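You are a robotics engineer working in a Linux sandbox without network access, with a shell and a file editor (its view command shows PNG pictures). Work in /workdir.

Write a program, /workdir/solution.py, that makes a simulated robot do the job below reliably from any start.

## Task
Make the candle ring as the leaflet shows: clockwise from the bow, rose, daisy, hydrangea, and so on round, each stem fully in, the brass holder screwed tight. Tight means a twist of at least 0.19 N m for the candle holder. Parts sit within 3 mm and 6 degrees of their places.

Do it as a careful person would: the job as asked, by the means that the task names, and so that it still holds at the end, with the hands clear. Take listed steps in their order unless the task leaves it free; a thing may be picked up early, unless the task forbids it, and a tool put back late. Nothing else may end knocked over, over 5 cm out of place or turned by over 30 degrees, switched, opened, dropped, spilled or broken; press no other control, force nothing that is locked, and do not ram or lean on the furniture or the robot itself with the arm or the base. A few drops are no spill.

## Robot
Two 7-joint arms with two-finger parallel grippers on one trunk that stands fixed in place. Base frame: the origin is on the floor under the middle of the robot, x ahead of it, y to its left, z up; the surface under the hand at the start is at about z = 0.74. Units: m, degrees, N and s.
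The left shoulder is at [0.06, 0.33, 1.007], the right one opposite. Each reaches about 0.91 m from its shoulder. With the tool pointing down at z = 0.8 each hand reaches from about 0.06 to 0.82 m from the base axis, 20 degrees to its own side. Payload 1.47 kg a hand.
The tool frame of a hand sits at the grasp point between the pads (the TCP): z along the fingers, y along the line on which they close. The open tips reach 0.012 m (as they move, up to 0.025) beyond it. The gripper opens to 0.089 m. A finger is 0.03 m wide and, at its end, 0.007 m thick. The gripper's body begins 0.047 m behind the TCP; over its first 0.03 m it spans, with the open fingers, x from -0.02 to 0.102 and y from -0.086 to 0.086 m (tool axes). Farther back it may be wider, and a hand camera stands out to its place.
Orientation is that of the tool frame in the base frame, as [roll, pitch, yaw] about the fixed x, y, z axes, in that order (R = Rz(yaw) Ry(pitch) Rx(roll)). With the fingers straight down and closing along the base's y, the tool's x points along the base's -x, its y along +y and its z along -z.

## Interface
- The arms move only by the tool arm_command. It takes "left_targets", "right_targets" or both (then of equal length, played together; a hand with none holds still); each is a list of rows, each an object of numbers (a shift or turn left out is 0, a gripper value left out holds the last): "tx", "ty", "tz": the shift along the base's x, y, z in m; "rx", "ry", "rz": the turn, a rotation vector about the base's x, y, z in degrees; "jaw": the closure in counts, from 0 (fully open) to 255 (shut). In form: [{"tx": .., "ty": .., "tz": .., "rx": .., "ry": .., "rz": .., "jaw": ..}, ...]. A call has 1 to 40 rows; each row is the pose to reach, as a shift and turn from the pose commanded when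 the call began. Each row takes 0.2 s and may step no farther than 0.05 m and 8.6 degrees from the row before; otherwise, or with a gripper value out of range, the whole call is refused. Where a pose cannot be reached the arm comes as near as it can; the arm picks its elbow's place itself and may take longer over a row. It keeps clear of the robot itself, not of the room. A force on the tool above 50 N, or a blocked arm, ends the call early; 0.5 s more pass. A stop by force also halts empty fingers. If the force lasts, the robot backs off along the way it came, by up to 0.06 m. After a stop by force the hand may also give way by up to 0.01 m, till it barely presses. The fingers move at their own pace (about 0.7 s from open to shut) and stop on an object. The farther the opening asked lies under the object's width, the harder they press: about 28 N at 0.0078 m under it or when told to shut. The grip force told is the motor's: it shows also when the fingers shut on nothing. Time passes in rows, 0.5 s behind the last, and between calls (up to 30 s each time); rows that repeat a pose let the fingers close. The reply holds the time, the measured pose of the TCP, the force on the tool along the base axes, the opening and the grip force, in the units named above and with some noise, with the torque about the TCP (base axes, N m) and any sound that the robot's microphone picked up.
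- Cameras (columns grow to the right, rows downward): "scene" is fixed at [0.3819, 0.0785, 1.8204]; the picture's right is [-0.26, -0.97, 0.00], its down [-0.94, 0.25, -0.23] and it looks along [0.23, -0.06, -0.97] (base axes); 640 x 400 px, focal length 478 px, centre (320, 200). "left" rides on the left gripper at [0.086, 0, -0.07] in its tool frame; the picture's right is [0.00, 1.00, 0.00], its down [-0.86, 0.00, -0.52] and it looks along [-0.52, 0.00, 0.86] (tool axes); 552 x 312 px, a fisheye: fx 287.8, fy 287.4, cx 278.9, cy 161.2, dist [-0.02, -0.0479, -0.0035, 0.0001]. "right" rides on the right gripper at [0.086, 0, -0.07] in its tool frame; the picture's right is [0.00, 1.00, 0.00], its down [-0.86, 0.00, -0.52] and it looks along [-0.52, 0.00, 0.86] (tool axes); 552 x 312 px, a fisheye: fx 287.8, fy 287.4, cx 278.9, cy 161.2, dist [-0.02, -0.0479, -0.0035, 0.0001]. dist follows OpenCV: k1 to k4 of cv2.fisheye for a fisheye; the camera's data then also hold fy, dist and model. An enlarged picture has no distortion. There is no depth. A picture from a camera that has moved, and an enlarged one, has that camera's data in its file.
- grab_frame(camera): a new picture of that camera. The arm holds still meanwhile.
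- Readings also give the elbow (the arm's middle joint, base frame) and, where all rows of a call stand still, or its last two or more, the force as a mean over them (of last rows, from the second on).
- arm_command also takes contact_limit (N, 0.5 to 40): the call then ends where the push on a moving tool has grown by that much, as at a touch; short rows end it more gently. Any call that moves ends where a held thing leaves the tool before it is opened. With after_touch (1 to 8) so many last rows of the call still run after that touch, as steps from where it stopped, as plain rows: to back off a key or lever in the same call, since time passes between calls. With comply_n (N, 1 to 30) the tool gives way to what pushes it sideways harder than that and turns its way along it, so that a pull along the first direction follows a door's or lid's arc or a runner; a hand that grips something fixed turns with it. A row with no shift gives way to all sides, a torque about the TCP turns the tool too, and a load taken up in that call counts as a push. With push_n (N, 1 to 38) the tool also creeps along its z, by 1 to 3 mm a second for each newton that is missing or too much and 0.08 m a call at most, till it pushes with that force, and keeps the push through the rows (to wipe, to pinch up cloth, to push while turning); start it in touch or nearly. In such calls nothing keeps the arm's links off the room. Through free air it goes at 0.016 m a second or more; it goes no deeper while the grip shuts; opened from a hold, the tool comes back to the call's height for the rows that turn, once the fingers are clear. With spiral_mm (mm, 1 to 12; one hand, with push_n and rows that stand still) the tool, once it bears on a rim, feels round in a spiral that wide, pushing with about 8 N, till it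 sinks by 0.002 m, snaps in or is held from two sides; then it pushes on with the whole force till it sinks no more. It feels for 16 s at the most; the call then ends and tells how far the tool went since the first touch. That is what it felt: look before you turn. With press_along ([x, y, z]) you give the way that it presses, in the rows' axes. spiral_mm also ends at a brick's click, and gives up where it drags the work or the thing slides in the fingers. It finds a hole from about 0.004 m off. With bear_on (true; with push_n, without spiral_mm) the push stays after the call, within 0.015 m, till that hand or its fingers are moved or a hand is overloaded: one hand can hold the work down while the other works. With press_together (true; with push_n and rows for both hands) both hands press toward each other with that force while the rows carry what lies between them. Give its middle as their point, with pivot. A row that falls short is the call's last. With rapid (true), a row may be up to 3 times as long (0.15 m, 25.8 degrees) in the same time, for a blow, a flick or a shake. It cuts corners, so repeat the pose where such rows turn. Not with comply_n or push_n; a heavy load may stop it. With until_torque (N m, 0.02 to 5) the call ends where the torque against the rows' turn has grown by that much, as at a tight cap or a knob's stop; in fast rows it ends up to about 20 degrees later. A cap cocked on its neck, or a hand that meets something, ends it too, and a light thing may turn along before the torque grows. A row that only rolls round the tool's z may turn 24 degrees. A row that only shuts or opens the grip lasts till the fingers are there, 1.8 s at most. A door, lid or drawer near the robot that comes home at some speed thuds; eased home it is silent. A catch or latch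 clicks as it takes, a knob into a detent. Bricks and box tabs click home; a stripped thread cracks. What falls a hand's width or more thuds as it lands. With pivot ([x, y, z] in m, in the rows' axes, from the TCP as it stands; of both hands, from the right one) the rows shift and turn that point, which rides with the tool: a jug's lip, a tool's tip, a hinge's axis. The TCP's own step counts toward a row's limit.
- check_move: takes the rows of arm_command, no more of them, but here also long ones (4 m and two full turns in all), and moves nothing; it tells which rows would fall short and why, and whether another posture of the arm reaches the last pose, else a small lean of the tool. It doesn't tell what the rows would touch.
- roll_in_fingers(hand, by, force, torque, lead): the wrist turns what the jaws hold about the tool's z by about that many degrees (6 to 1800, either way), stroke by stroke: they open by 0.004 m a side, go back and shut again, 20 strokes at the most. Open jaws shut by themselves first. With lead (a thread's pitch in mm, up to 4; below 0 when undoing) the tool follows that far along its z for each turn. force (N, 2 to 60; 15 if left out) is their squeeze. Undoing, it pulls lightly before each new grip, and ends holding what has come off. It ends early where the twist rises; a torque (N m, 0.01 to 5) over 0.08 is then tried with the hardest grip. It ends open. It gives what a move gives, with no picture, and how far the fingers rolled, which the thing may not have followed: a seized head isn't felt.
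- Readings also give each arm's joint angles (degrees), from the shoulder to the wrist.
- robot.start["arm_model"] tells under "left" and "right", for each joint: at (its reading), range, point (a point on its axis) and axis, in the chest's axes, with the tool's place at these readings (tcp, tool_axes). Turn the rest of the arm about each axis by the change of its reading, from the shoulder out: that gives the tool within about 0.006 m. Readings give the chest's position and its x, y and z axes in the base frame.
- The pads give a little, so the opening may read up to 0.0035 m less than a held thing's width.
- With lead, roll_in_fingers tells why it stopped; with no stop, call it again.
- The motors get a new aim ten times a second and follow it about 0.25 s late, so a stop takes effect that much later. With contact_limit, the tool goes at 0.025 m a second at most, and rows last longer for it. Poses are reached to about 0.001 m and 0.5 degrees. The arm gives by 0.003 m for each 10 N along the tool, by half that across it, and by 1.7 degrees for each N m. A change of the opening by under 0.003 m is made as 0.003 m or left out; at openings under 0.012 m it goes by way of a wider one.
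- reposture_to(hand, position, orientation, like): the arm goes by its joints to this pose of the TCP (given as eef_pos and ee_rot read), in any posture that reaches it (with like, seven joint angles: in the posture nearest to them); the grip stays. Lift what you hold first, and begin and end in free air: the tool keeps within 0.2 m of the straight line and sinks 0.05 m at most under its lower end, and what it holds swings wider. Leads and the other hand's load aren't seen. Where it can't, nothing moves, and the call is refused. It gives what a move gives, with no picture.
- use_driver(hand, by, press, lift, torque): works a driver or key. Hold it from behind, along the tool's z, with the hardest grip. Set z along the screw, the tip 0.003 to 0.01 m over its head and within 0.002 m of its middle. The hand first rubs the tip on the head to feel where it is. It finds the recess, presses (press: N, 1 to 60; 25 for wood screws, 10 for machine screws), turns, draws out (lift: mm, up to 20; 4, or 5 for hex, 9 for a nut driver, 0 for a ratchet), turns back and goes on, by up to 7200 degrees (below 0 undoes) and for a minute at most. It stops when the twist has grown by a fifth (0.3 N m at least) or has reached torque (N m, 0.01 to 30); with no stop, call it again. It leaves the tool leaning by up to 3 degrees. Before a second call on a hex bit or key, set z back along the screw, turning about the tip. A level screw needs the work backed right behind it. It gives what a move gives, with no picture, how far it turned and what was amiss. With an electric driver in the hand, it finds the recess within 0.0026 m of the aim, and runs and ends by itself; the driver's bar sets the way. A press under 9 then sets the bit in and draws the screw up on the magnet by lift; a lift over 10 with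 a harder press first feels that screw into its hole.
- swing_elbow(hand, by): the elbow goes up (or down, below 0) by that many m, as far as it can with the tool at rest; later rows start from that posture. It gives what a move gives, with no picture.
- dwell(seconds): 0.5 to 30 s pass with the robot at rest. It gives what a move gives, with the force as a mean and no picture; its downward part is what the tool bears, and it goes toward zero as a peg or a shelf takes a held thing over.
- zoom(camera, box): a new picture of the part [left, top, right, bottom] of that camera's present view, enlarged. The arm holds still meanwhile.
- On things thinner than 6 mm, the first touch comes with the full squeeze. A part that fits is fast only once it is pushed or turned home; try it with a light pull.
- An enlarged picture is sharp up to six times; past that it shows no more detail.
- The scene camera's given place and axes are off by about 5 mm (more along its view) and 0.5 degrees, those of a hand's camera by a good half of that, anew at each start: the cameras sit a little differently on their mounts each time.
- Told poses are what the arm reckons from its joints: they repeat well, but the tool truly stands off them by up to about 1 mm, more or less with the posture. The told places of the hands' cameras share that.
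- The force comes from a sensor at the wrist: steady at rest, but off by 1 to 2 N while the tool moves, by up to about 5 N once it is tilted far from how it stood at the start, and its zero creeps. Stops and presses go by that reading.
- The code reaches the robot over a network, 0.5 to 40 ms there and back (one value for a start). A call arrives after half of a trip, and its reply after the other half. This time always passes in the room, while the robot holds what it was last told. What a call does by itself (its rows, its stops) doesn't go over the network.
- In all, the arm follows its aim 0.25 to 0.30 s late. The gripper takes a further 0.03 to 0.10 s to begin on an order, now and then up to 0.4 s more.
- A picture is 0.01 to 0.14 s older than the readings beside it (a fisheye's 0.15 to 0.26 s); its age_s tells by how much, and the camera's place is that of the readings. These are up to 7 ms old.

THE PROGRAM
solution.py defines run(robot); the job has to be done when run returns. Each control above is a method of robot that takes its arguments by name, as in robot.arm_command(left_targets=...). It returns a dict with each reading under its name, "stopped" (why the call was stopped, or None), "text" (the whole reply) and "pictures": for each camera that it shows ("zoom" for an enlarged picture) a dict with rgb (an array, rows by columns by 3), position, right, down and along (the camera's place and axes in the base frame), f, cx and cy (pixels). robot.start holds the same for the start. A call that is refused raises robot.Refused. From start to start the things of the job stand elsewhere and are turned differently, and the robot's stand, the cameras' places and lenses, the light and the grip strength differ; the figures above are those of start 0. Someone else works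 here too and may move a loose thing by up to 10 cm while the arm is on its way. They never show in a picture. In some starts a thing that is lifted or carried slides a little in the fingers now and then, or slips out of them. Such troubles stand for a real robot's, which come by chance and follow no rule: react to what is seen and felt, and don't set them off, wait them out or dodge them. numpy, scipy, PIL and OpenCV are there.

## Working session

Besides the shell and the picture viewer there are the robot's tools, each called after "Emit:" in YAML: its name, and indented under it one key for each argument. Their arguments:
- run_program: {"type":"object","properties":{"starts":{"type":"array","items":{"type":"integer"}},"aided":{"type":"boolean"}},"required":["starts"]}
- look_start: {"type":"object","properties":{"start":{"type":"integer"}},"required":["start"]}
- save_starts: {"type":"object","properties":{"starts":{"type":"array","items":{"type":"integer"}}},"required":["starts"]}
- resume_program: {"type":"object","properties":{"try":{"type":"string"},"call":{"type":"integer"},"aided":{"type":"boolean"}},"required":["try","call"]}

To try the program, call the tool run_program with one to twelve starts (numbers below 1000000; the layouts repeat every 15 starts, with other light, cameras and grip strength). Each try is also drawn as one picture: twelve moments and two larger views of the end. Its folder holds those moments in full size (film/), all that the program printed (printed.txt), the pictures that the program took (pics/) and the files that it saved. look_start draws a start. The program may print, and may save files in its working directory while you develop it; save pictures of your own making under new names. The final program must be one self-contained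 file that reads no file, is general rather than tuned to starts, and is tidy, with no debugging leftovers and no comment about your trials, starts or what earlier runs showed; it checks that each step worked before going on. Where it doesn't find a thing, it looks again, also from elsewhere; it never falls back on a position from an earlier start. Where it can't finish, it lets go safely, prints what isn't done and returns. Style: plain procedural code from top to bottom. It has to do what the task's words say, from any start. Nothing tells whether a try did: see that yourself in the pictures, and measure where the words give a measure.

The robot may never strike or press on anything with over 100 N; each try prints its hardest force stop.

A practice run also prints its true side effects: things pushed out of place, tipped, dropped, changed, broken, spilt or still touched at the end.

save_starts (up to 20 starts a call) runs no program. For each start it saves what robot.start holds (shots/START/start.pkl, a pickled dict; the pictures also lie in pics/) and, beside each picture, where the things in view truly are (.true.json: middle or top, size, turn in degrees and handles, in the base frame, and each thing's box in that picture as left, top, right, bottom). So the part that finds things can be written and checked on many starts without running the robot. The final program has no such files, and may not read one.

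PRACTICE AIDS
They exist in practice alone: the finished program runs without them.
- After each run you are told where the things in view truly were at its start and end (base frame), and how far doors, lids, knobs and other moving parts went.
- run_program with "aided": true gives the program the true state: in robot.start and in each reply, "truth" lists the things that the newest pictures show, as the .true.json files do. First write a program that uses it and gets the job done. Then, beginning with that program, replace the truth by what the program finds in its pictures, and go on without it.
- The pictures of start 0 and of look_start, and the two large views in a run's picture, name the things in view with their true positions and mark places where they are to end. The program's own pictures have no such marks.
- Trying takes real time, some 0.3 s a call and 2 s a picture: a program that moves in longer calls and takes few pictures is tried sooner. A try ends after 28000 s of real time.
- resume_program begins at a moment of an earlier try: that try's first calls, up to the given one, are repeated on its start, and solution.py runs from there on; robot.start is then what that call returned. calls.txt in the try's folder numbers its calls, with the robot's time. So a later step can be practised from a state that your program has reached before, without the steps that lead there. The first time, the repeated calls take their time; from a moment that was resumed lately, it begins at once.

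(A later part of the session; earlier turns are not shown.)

View /workdir/pics/b1.png

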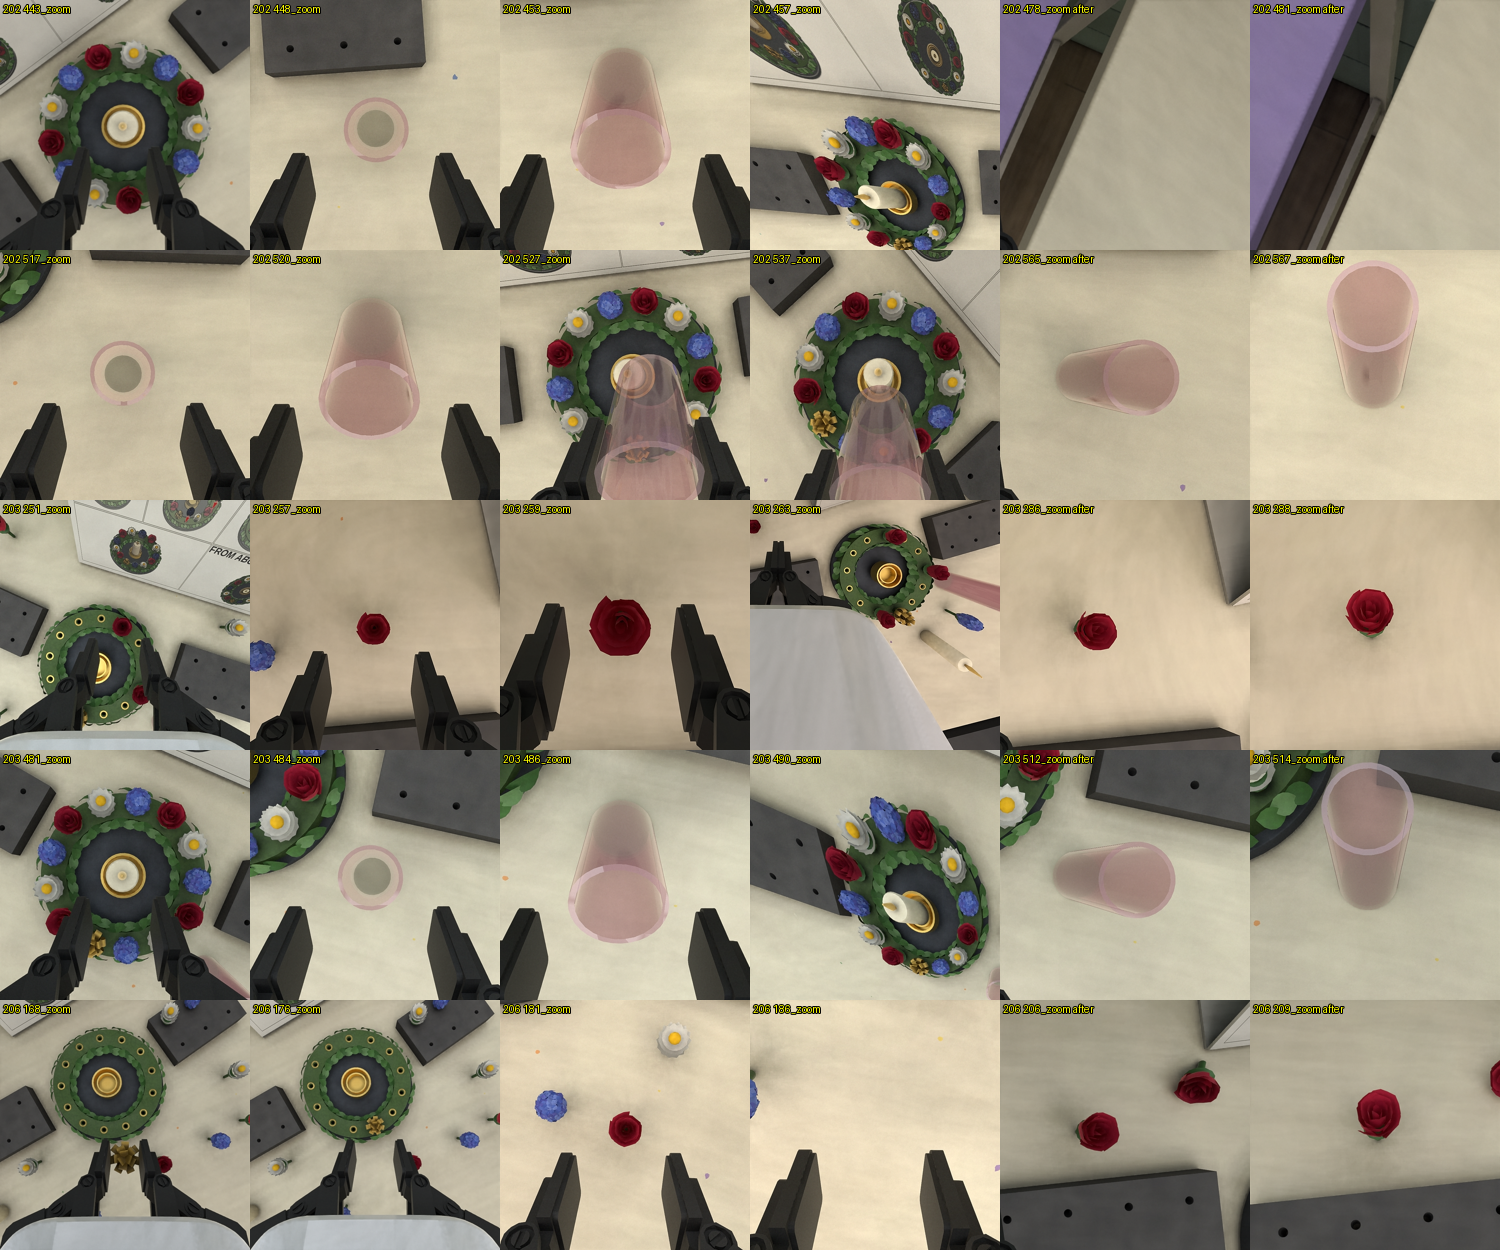

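View /workdir/pics/b2.png

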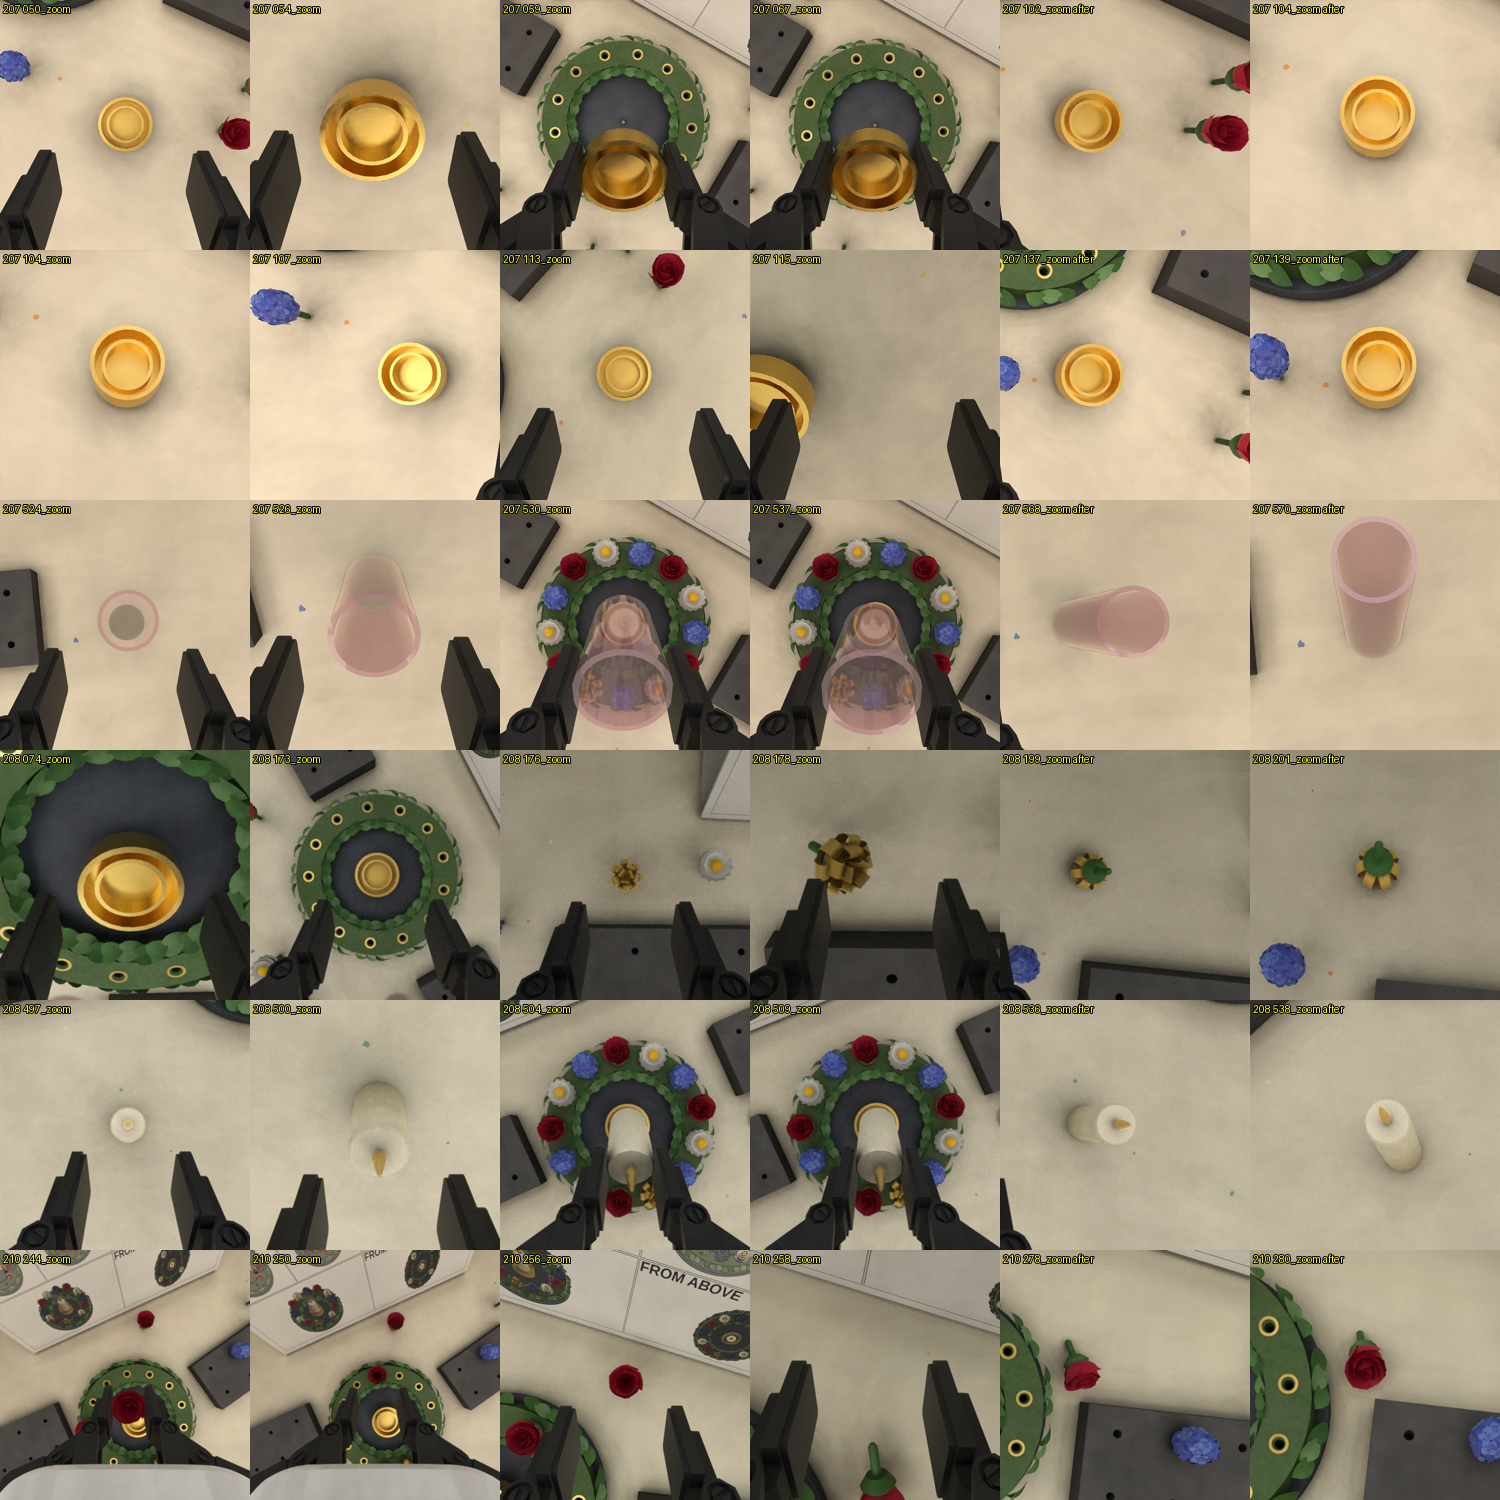

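```bash
cd /workdir && for s in 202 207 208; do echo $s; ls runs/038_start$s/pics/*zoom.png | xargs -n1 basename | sort -n | awk -F_ '{printf "%d ",$1}' | tr ' ' '\n' | awk -v s=$s '(s==207 && $1<175)||$1>495' | tr '\n' ' '; echo; done; grep -h -E "spiral" runs/03[0-6]*/log.txt 2>/dev/null | wc -l; ls runs/03[0-6]*/log.txt | wc -l; cat src/z_dev.py | head -70
```

```text
202
510 512 514 517 520 527 537 565 567 569 588 590 592 596 598 602 610 621 623 625 627 
207
26 28 31 33 39 41 44 46 50 54 59 67 102 104 107 113 115 137 139 141 147 149 154 161 164 166 497 503 506 508 512 519 524 526 530 537 568 570 572 575 577 581 590 592 594 596 
208
497 500 504 509 536 538 540 542 545 547 551 559 564 566 571 579 581 583 
27
6


import time as _time
NM={'battery candle':'candle','candle chimney':'chimney','candle holder':'holder'}
D=dict(truth=[],log=open('log.txt','w'))
def out(*a,loud=False):
    t=' '.join(str(x) for x in a); D['log'].write('%.0f #%d c%d '%(state['reply']['time_s'],D.get('n',0),state['robot'].n)+t+'\n'); D['log'].flush()
    if loud: print(t)
def mm(v): return 'None' if v is None or len(np.atleast_1d(v))==0 else '['+' '.join('%.1f'%x for x in np.atleast_1d(v)*1000)+']'
def pp(p): return 'None' if p is None else '(%.0f %.0f %.0f y%.0f t%.0f)'%(*p[:3]*1000,*p[3:])
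def tru(kind,p):
    T=[t for t in D['truth'] if NM.get(t['name'],t['name'].split()[0])==kind]
    return min(T,key=lambda t:np.linalg.norm(np.array(t['centre'][:2])-p[:2])) if T else None
def err(kind,p):
    t=None if p is None else tru(kind,p)
    return 'n/a' if t is None else mm(p-t['centre'][:len(p)])+' tilt %s z %s'%(t['tilt'],t['centre'][2])
import pickle as _pk, copy as _cp
REC=open('rec.pkl','wb'); _snap=snap
def snap(hand,*a,**k):
    p=_snap(hand,*a,**k); D['n']=D.get('n',-1)+1
    D.setdefault('recs',[]).append(dict(n=D['n'],pic={x:y for x,y in p.items() if x!='rgb'},truth=D['truth'],pose=measured_pose(hand),gap=float(reading(hand,'finger_gap')),job=_cp.deepcopy(D.get('job')),time=state['reply']['time_s'],
        state=_cp.deepcopy({x:state.get(x) for x in ('ring','fitted','things','strays','leaflet','racks','rack holes','failed')})))
    return p
def note(tag,*a):
    if tag=='job': D['job']=a[0]
    for r in D.pop('recs',[]): _pk.dump(dict(r,tag=tag,args=a if tag in('fit','after') else None),REC); REC.flush()
    if tag=='survey':
        out('survey',len(state['things']),' '.join(t['kind'][:2] for t in state['things']),mm(state['ring']['centre']),len(state['rack holes']))
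    elif tag=='job':
        j=a[0]; out('JOB',j and (j['kind'],j['place'],j['hand'],j['tilt'],mm(j['thing']['at'])))
    elif tag=='close': out(' ',tag,a[0]['kind'],None if a[1] is None else mm(a[1]-a[0]['thing']['at']),'err',err(a[0]['kind'],a[1]))
    elif tag in('grip','held'): h=a[0]['hand']; out(' ',tag,pp(measured_pose(h)),'gap',reading(h,'finger_gap'))
    elif tag=='ring': out('  ring',len(a[1]),a[0]['place'] in a[1],mm(a[2]-ring_point(a[0]['place'])),err('moss',ring_point(None))[:12])
    elif tag in('touch','spiral'): out(' ',tag,mm((measured_pose(a[0])-a[1])[:3]),reading(a[0],'force'),(state['reply']['stopped'] or '')[30:60])
    elif tag=='after': out('  after',len(a[2]),a[1] in a[2],err(a[0],ring_point(a[1])))
    elif tag=='stroke': out('  stroke',pp(state['aim'][a[0]]),reading(a[0],'force'),(a[1] or '')[30:60])
    elif tag=='creep': out('  creep %.3f'%a[1])
    elif tag=='fit': out('  FIT',a[0],mm(a[1]),'lean %.0f head %.0f q %.2f'%(np.degrees(np.arccos(a[2][2])),np.degrees(np.arctan2(a[2][1],a[2][0])),a[3]),err(a[0],a[1]+a[2]*PARTS[a[0]]['height']/2))
    elif tag=='plan': p=a[0]; g=p and p['grip']; out('  PLAN',g and (g['hand'],pp(g['pose']),'up %.0f sk %.2f c %.0f'%(g['upright'],g['skew'],p['cost']),'stand' if p['point'] is not None else 'lay',pp(p['pose'])))
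    elif tag=='fallen': out('  fallen hover %.2f'%a[1])
    elif tag=='hole': out('  hole',mm(a[0]))
    elif tag=='rescued': out('  RESCUED',a[0],mm(a[1]))
    else: out(' ',tag,*a)
class Spy:
    def __init__(s,r): s.r=r; s.start=r.start; s.Refused=r.Refused; s.n=0
    def __getattr__(s,name):
        def f(**k):
            if state and state['reply']['time_s']>D.get("cap",2000): raise RuntimeError('dev time cap')
            r=getattr(s.r,name)(**k); s.n+=1
            if 'truth' in r and r.get('pictures'): D['truth']=r['truth']
            st=r.get('stopped')
            if st and not ('contact_limit' in k and 'force on the tool changed' in st) and 'torque grew' not in st and 'spiral_mm' not in k: out('STOP',name,st[:150])
            for key in r:
                if 'sound' in key or 'hear' in key: out('SOUND',r[key])
            return r
        return f
_play=play
def play(*a,**k):
    r=_play(*a,**k)
    if r=='the hand is off its way' and 'push_n' not in k: out('SHORT',{h:(pp(p[-1]),pp(measured_pose(h))) for h,p in a[0].items()})
    return r
_run=run
def run(robot):
    t=_time.process_time()
    try: _run(Spy(robot))
    except Exception:
        import traceback; tb=traceback.format_exc(); out(tb); print('CRASH',tb[-150:])
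    print('cpu %.0f'%(_time.process_time()-t),'fitted',len(state['fitted']))
```

```bash
cd /workdir && python3 - <<'E'
from PIL import Image,ImageDraw
R=[(207,[59,67,154]),(207,[530,537,581]),(208,[504,509,551]),(202,[527,537,602,610])]
S=330; im=Image.new('RGB',(4*S,S*len(R)))
for j,(s,ns) in enumerate(R):
    for i,n in enumerate(ns):
        t=Image.open(f'runs/038_start{s}/pics/{n:03d}_zoom.png').convert('RGB').resize((S,S)); ImageDraw.Draw(t).text((3,3),f'{s} {n}',fill=(255,255,0),stroke_width=1,stroke_fill=(0,0,0)); im.paste(t,(i*S,j*S))
im.save('pics/a.png')
E
grep -h -B3 -A1 -E "spiral" runs/03[0-6]*/log.txt | cut -c1-130 | head -50
```

```text
292 #25 c157   ring 13 True [0.2 -0.0] [1.7 1.3] ti
296 #25 c160   held (569 31 828 y-30 t0) gap 0.0316
297 #25 c161   touch [0.6 -0.5 17.5] [-0.8  0.2  0.2] the force on the tool changed 
301 #25 c162   spiral [-1.0 -0.4 -0.4] [-1.5  0.5  0.7] it sank and bears again, or is
306 #26 c167   after 13 True [0.7 1.9] tilt 0 z 0.776
--
322 #29 c178   ring 11 True [-0.4 -0.1] [1.9 2.1] ti
324 #29 c179   held (686 118 829 y-18 t-0) gap 0.0313
326 #29 c180   touch [-0.1 0.1 17.9] [-0.7 -0.2  0.2] the force on the tool changed 
334 #29 c181   spiral [-4.7 -0.9 0.7] [-1.4 -0.8 -0.3] it sank and bears again, or is
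339 #30 c186   after 11 True [2.0 1.9] tilt 0 z 0.776
--
356 #33 c197   ring 11 True [-0.2 -0.5] [0.9 -1.2] t
359 #33 c198   held (575 68 829 y66 t0) gap 0.0304
360 #33 c199   touch [-0.7 0.3 14.9] [-0.1  0.3  0.2]  the force on the tool changed
367 #33 c200   spiral [-2.7 -3.1 -0.1] [0.2 0.4 0.6]  it sank and bears again, or i
372 #34 c205   after 12 True [0.6 -1.2] tilt 0 z 0.776
--
677 #81 c408   ring 8 False [0.0 0.0] [0.8 -1.5] t
679 #81 c409   held (652 30 938 y30 t8) gap 0.0467
683 #81 c410   touch [0.1 0.4 12.3] [0.1 0.6 0.5]  the force on the tool changed
696 #81 c411   spiral [-2.2 6.7 1.4] [0.7 0.9 0.8]  it sank and bears again, or i
701 #82 c416   after 11 False [1.3 -3.4] tilt 0 z 0.812
--
332 #37 c191   ring 11 True [-0.5 0.4] [2.0 1.1] ti
335 #37 c193   held (603 64 828 y66 t-0) gap 0.0313
336 #37 c194   touch [-0.4 -0.1 15.5] [-0.6 -0.3  0.3]  the force on the tool changed
344 #37 c195   spiral [-2.8 -2.9 -0.1] [-0.7 -1.4  0.8]  it sank and bears again, or i
349 #38 c200   after 11 True [1.0 0.6] tilt 0 z 0.776
--
366 #41 c211   ring 8 True [-0.1 0.3] [0.1 -0.9] t
370 #41 c214   held (765 16 832 y-24 t22) gap 0.0313
371 #41 c215   touch [0.3 0.4 15.2] [ 0.2  0.8 -0.1] the force on the tool changed 
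389 #41 c216   spiral [1.2 2.7 0.0] [-12.9   6.5  11.5] 
394 #42 c221   after 8 True [-0.1 -0.6] tilt 0 z 0.776
--
460 #53 c265   ring 12 True [-0.4 0.4] [0.9 0.7] ti
462 #53 c266   held (638 -49 831 y-6 t15) gap 0.0316
463 #53 c267   touch [-0.4 -0.0 15.9] [ 0.2  0.6 -0.3]  the force on the tool changed
466 #53 c268   spiral [-0.8 0.2 -0.7] [0.1 0.5 0.1]  it sank and bears again, or i
471 #54 c273   after 12 True [1.7 -0.0] tilt 0 z 0.776
--
511 #61 c300   ring 11 True [-0.4 0.3] [-0.9 -0.5] 
515 #61 c303   held (608 -23 828 y-54 t0) gap 0.0307
516 #61 c304   touch [-0.1 0.2 17.1] [0.2 0.3 0.4] the force on the tool changed 
524 #61 c305   spiral [-2.9 2.6 -0.3] [-1.2  1.5  1. ] it sank and bears again, or is
530 #62 c310   after 11 True [0.9 0.1] tilt 0 z 0.776
--
594 #73 c355   ring 10 True [-0.9 -0.5] [1.1 -0.4] t
596 #73 c356   held (762 60 832 y-66 t22) gap 0.0313
```

View /workdir/pics/a.png

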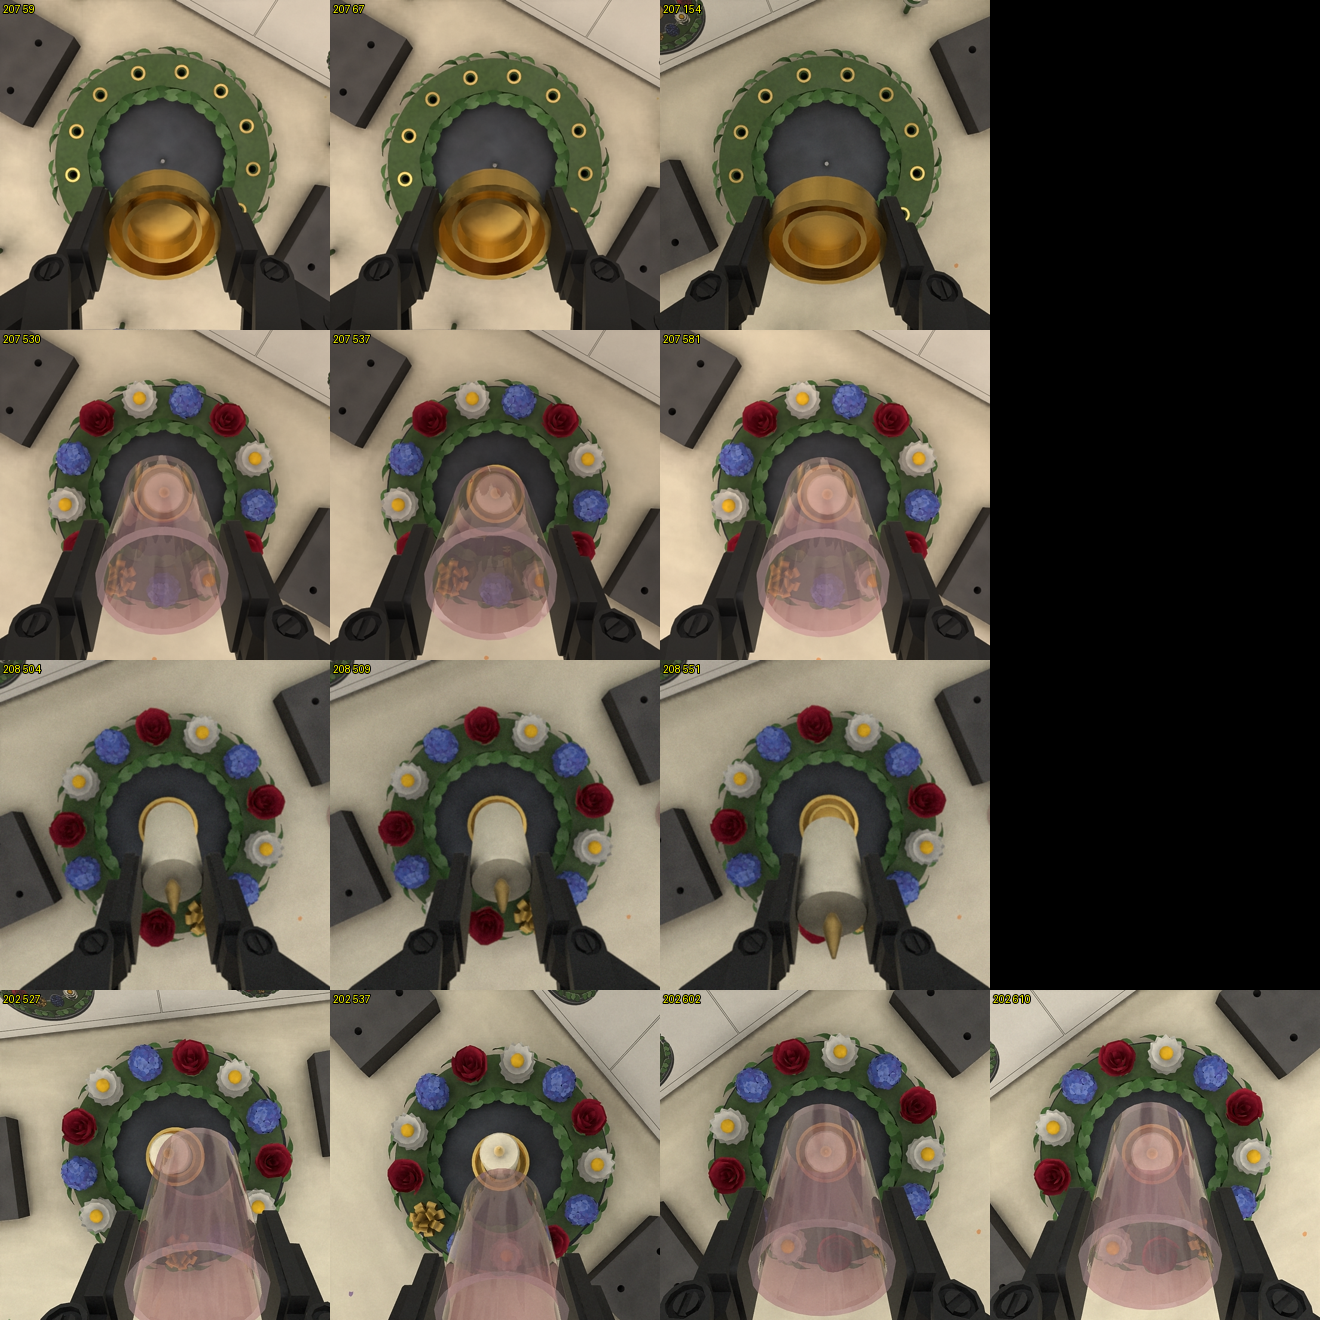

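```bash
cd /workdir && python3 - <<'E'
from PIL import Image,ImageDraw
import glob,os
S=380; im=Image.new('RGB',(4*S,3*S))
for i,s in enumerate(range(200,212)):
    f=max(glob.glob(f'runs/038_start{s}/pics/*zoom.png'),key=lambda f:int(os.path.basename(f).split('_')[0]))
    t=Image.open(f).convert('RGB').resize((S,S)); ImageDraw.Draw(t).text((3,3),str(s),fill=(255,255,0),stroke_width=1,stroke_fill=(0,0,0)); im.paste(t,(i%4*S,i//4*S))
im.save('pics/a.png')
E
for s in $(seq 200 211); do cmp runs/038_start$s/solution.py solution.py; done; md5sum solution.py
```

```text
e89e4addf8097f40750a79b170cfc62e  solution.py
```

View /workdir/pics/a.png

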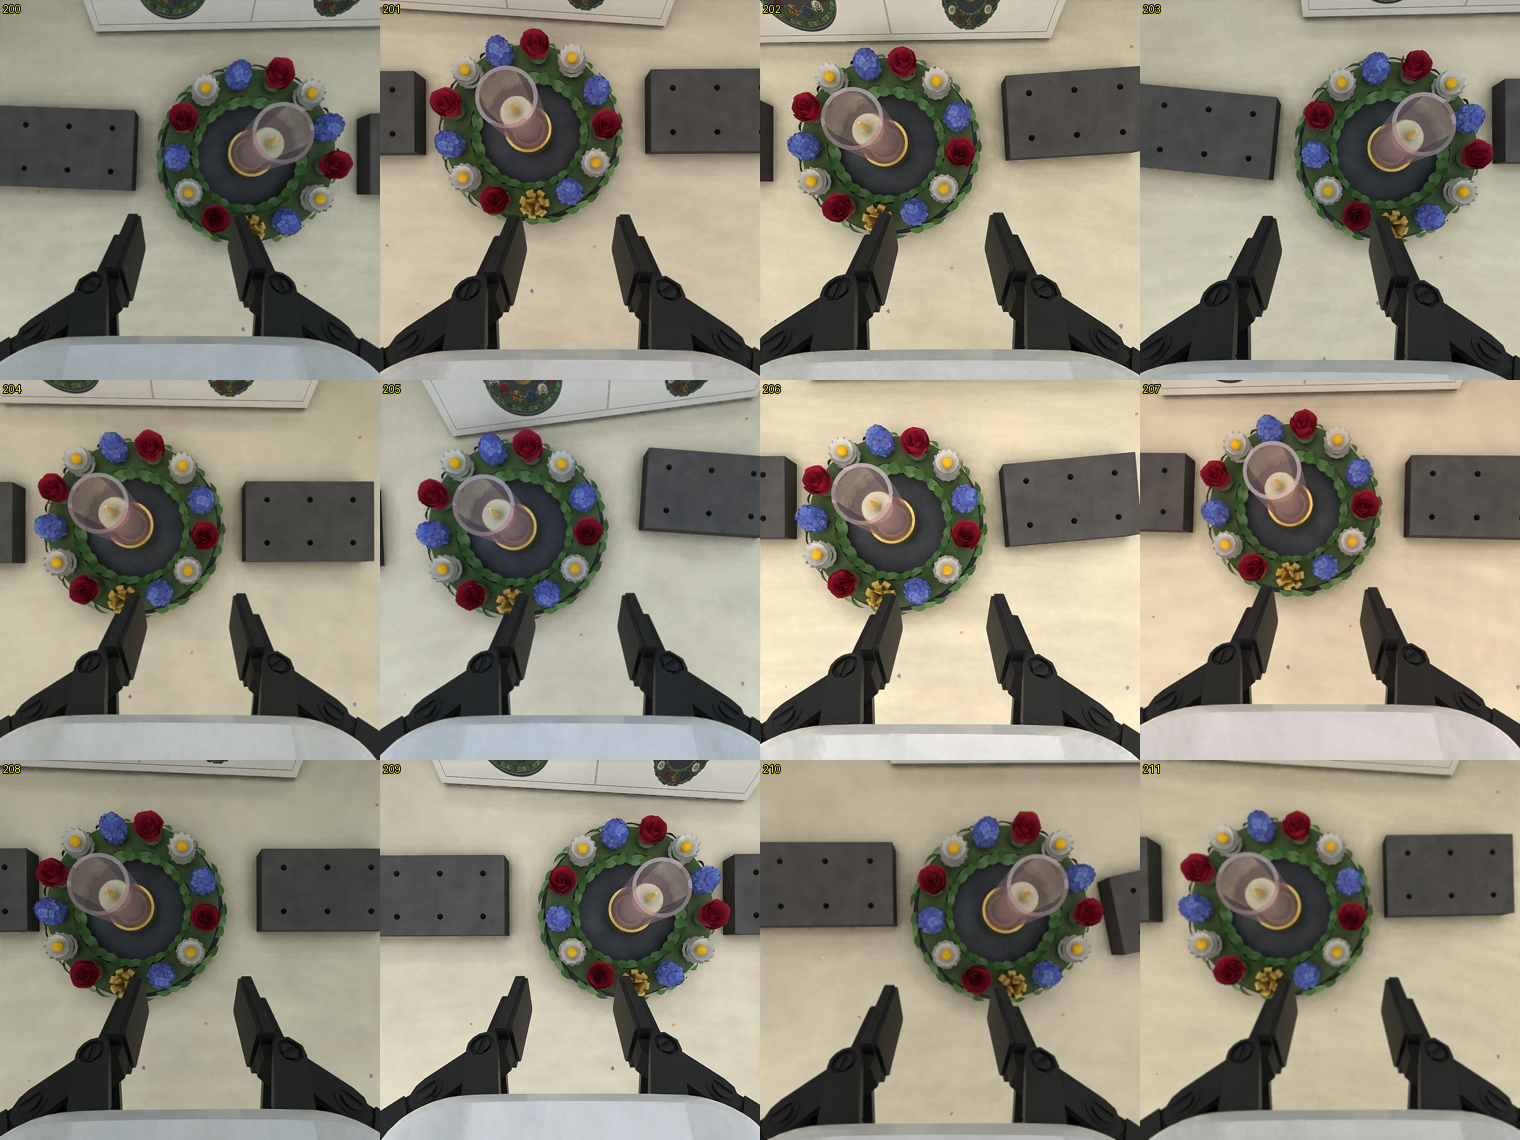

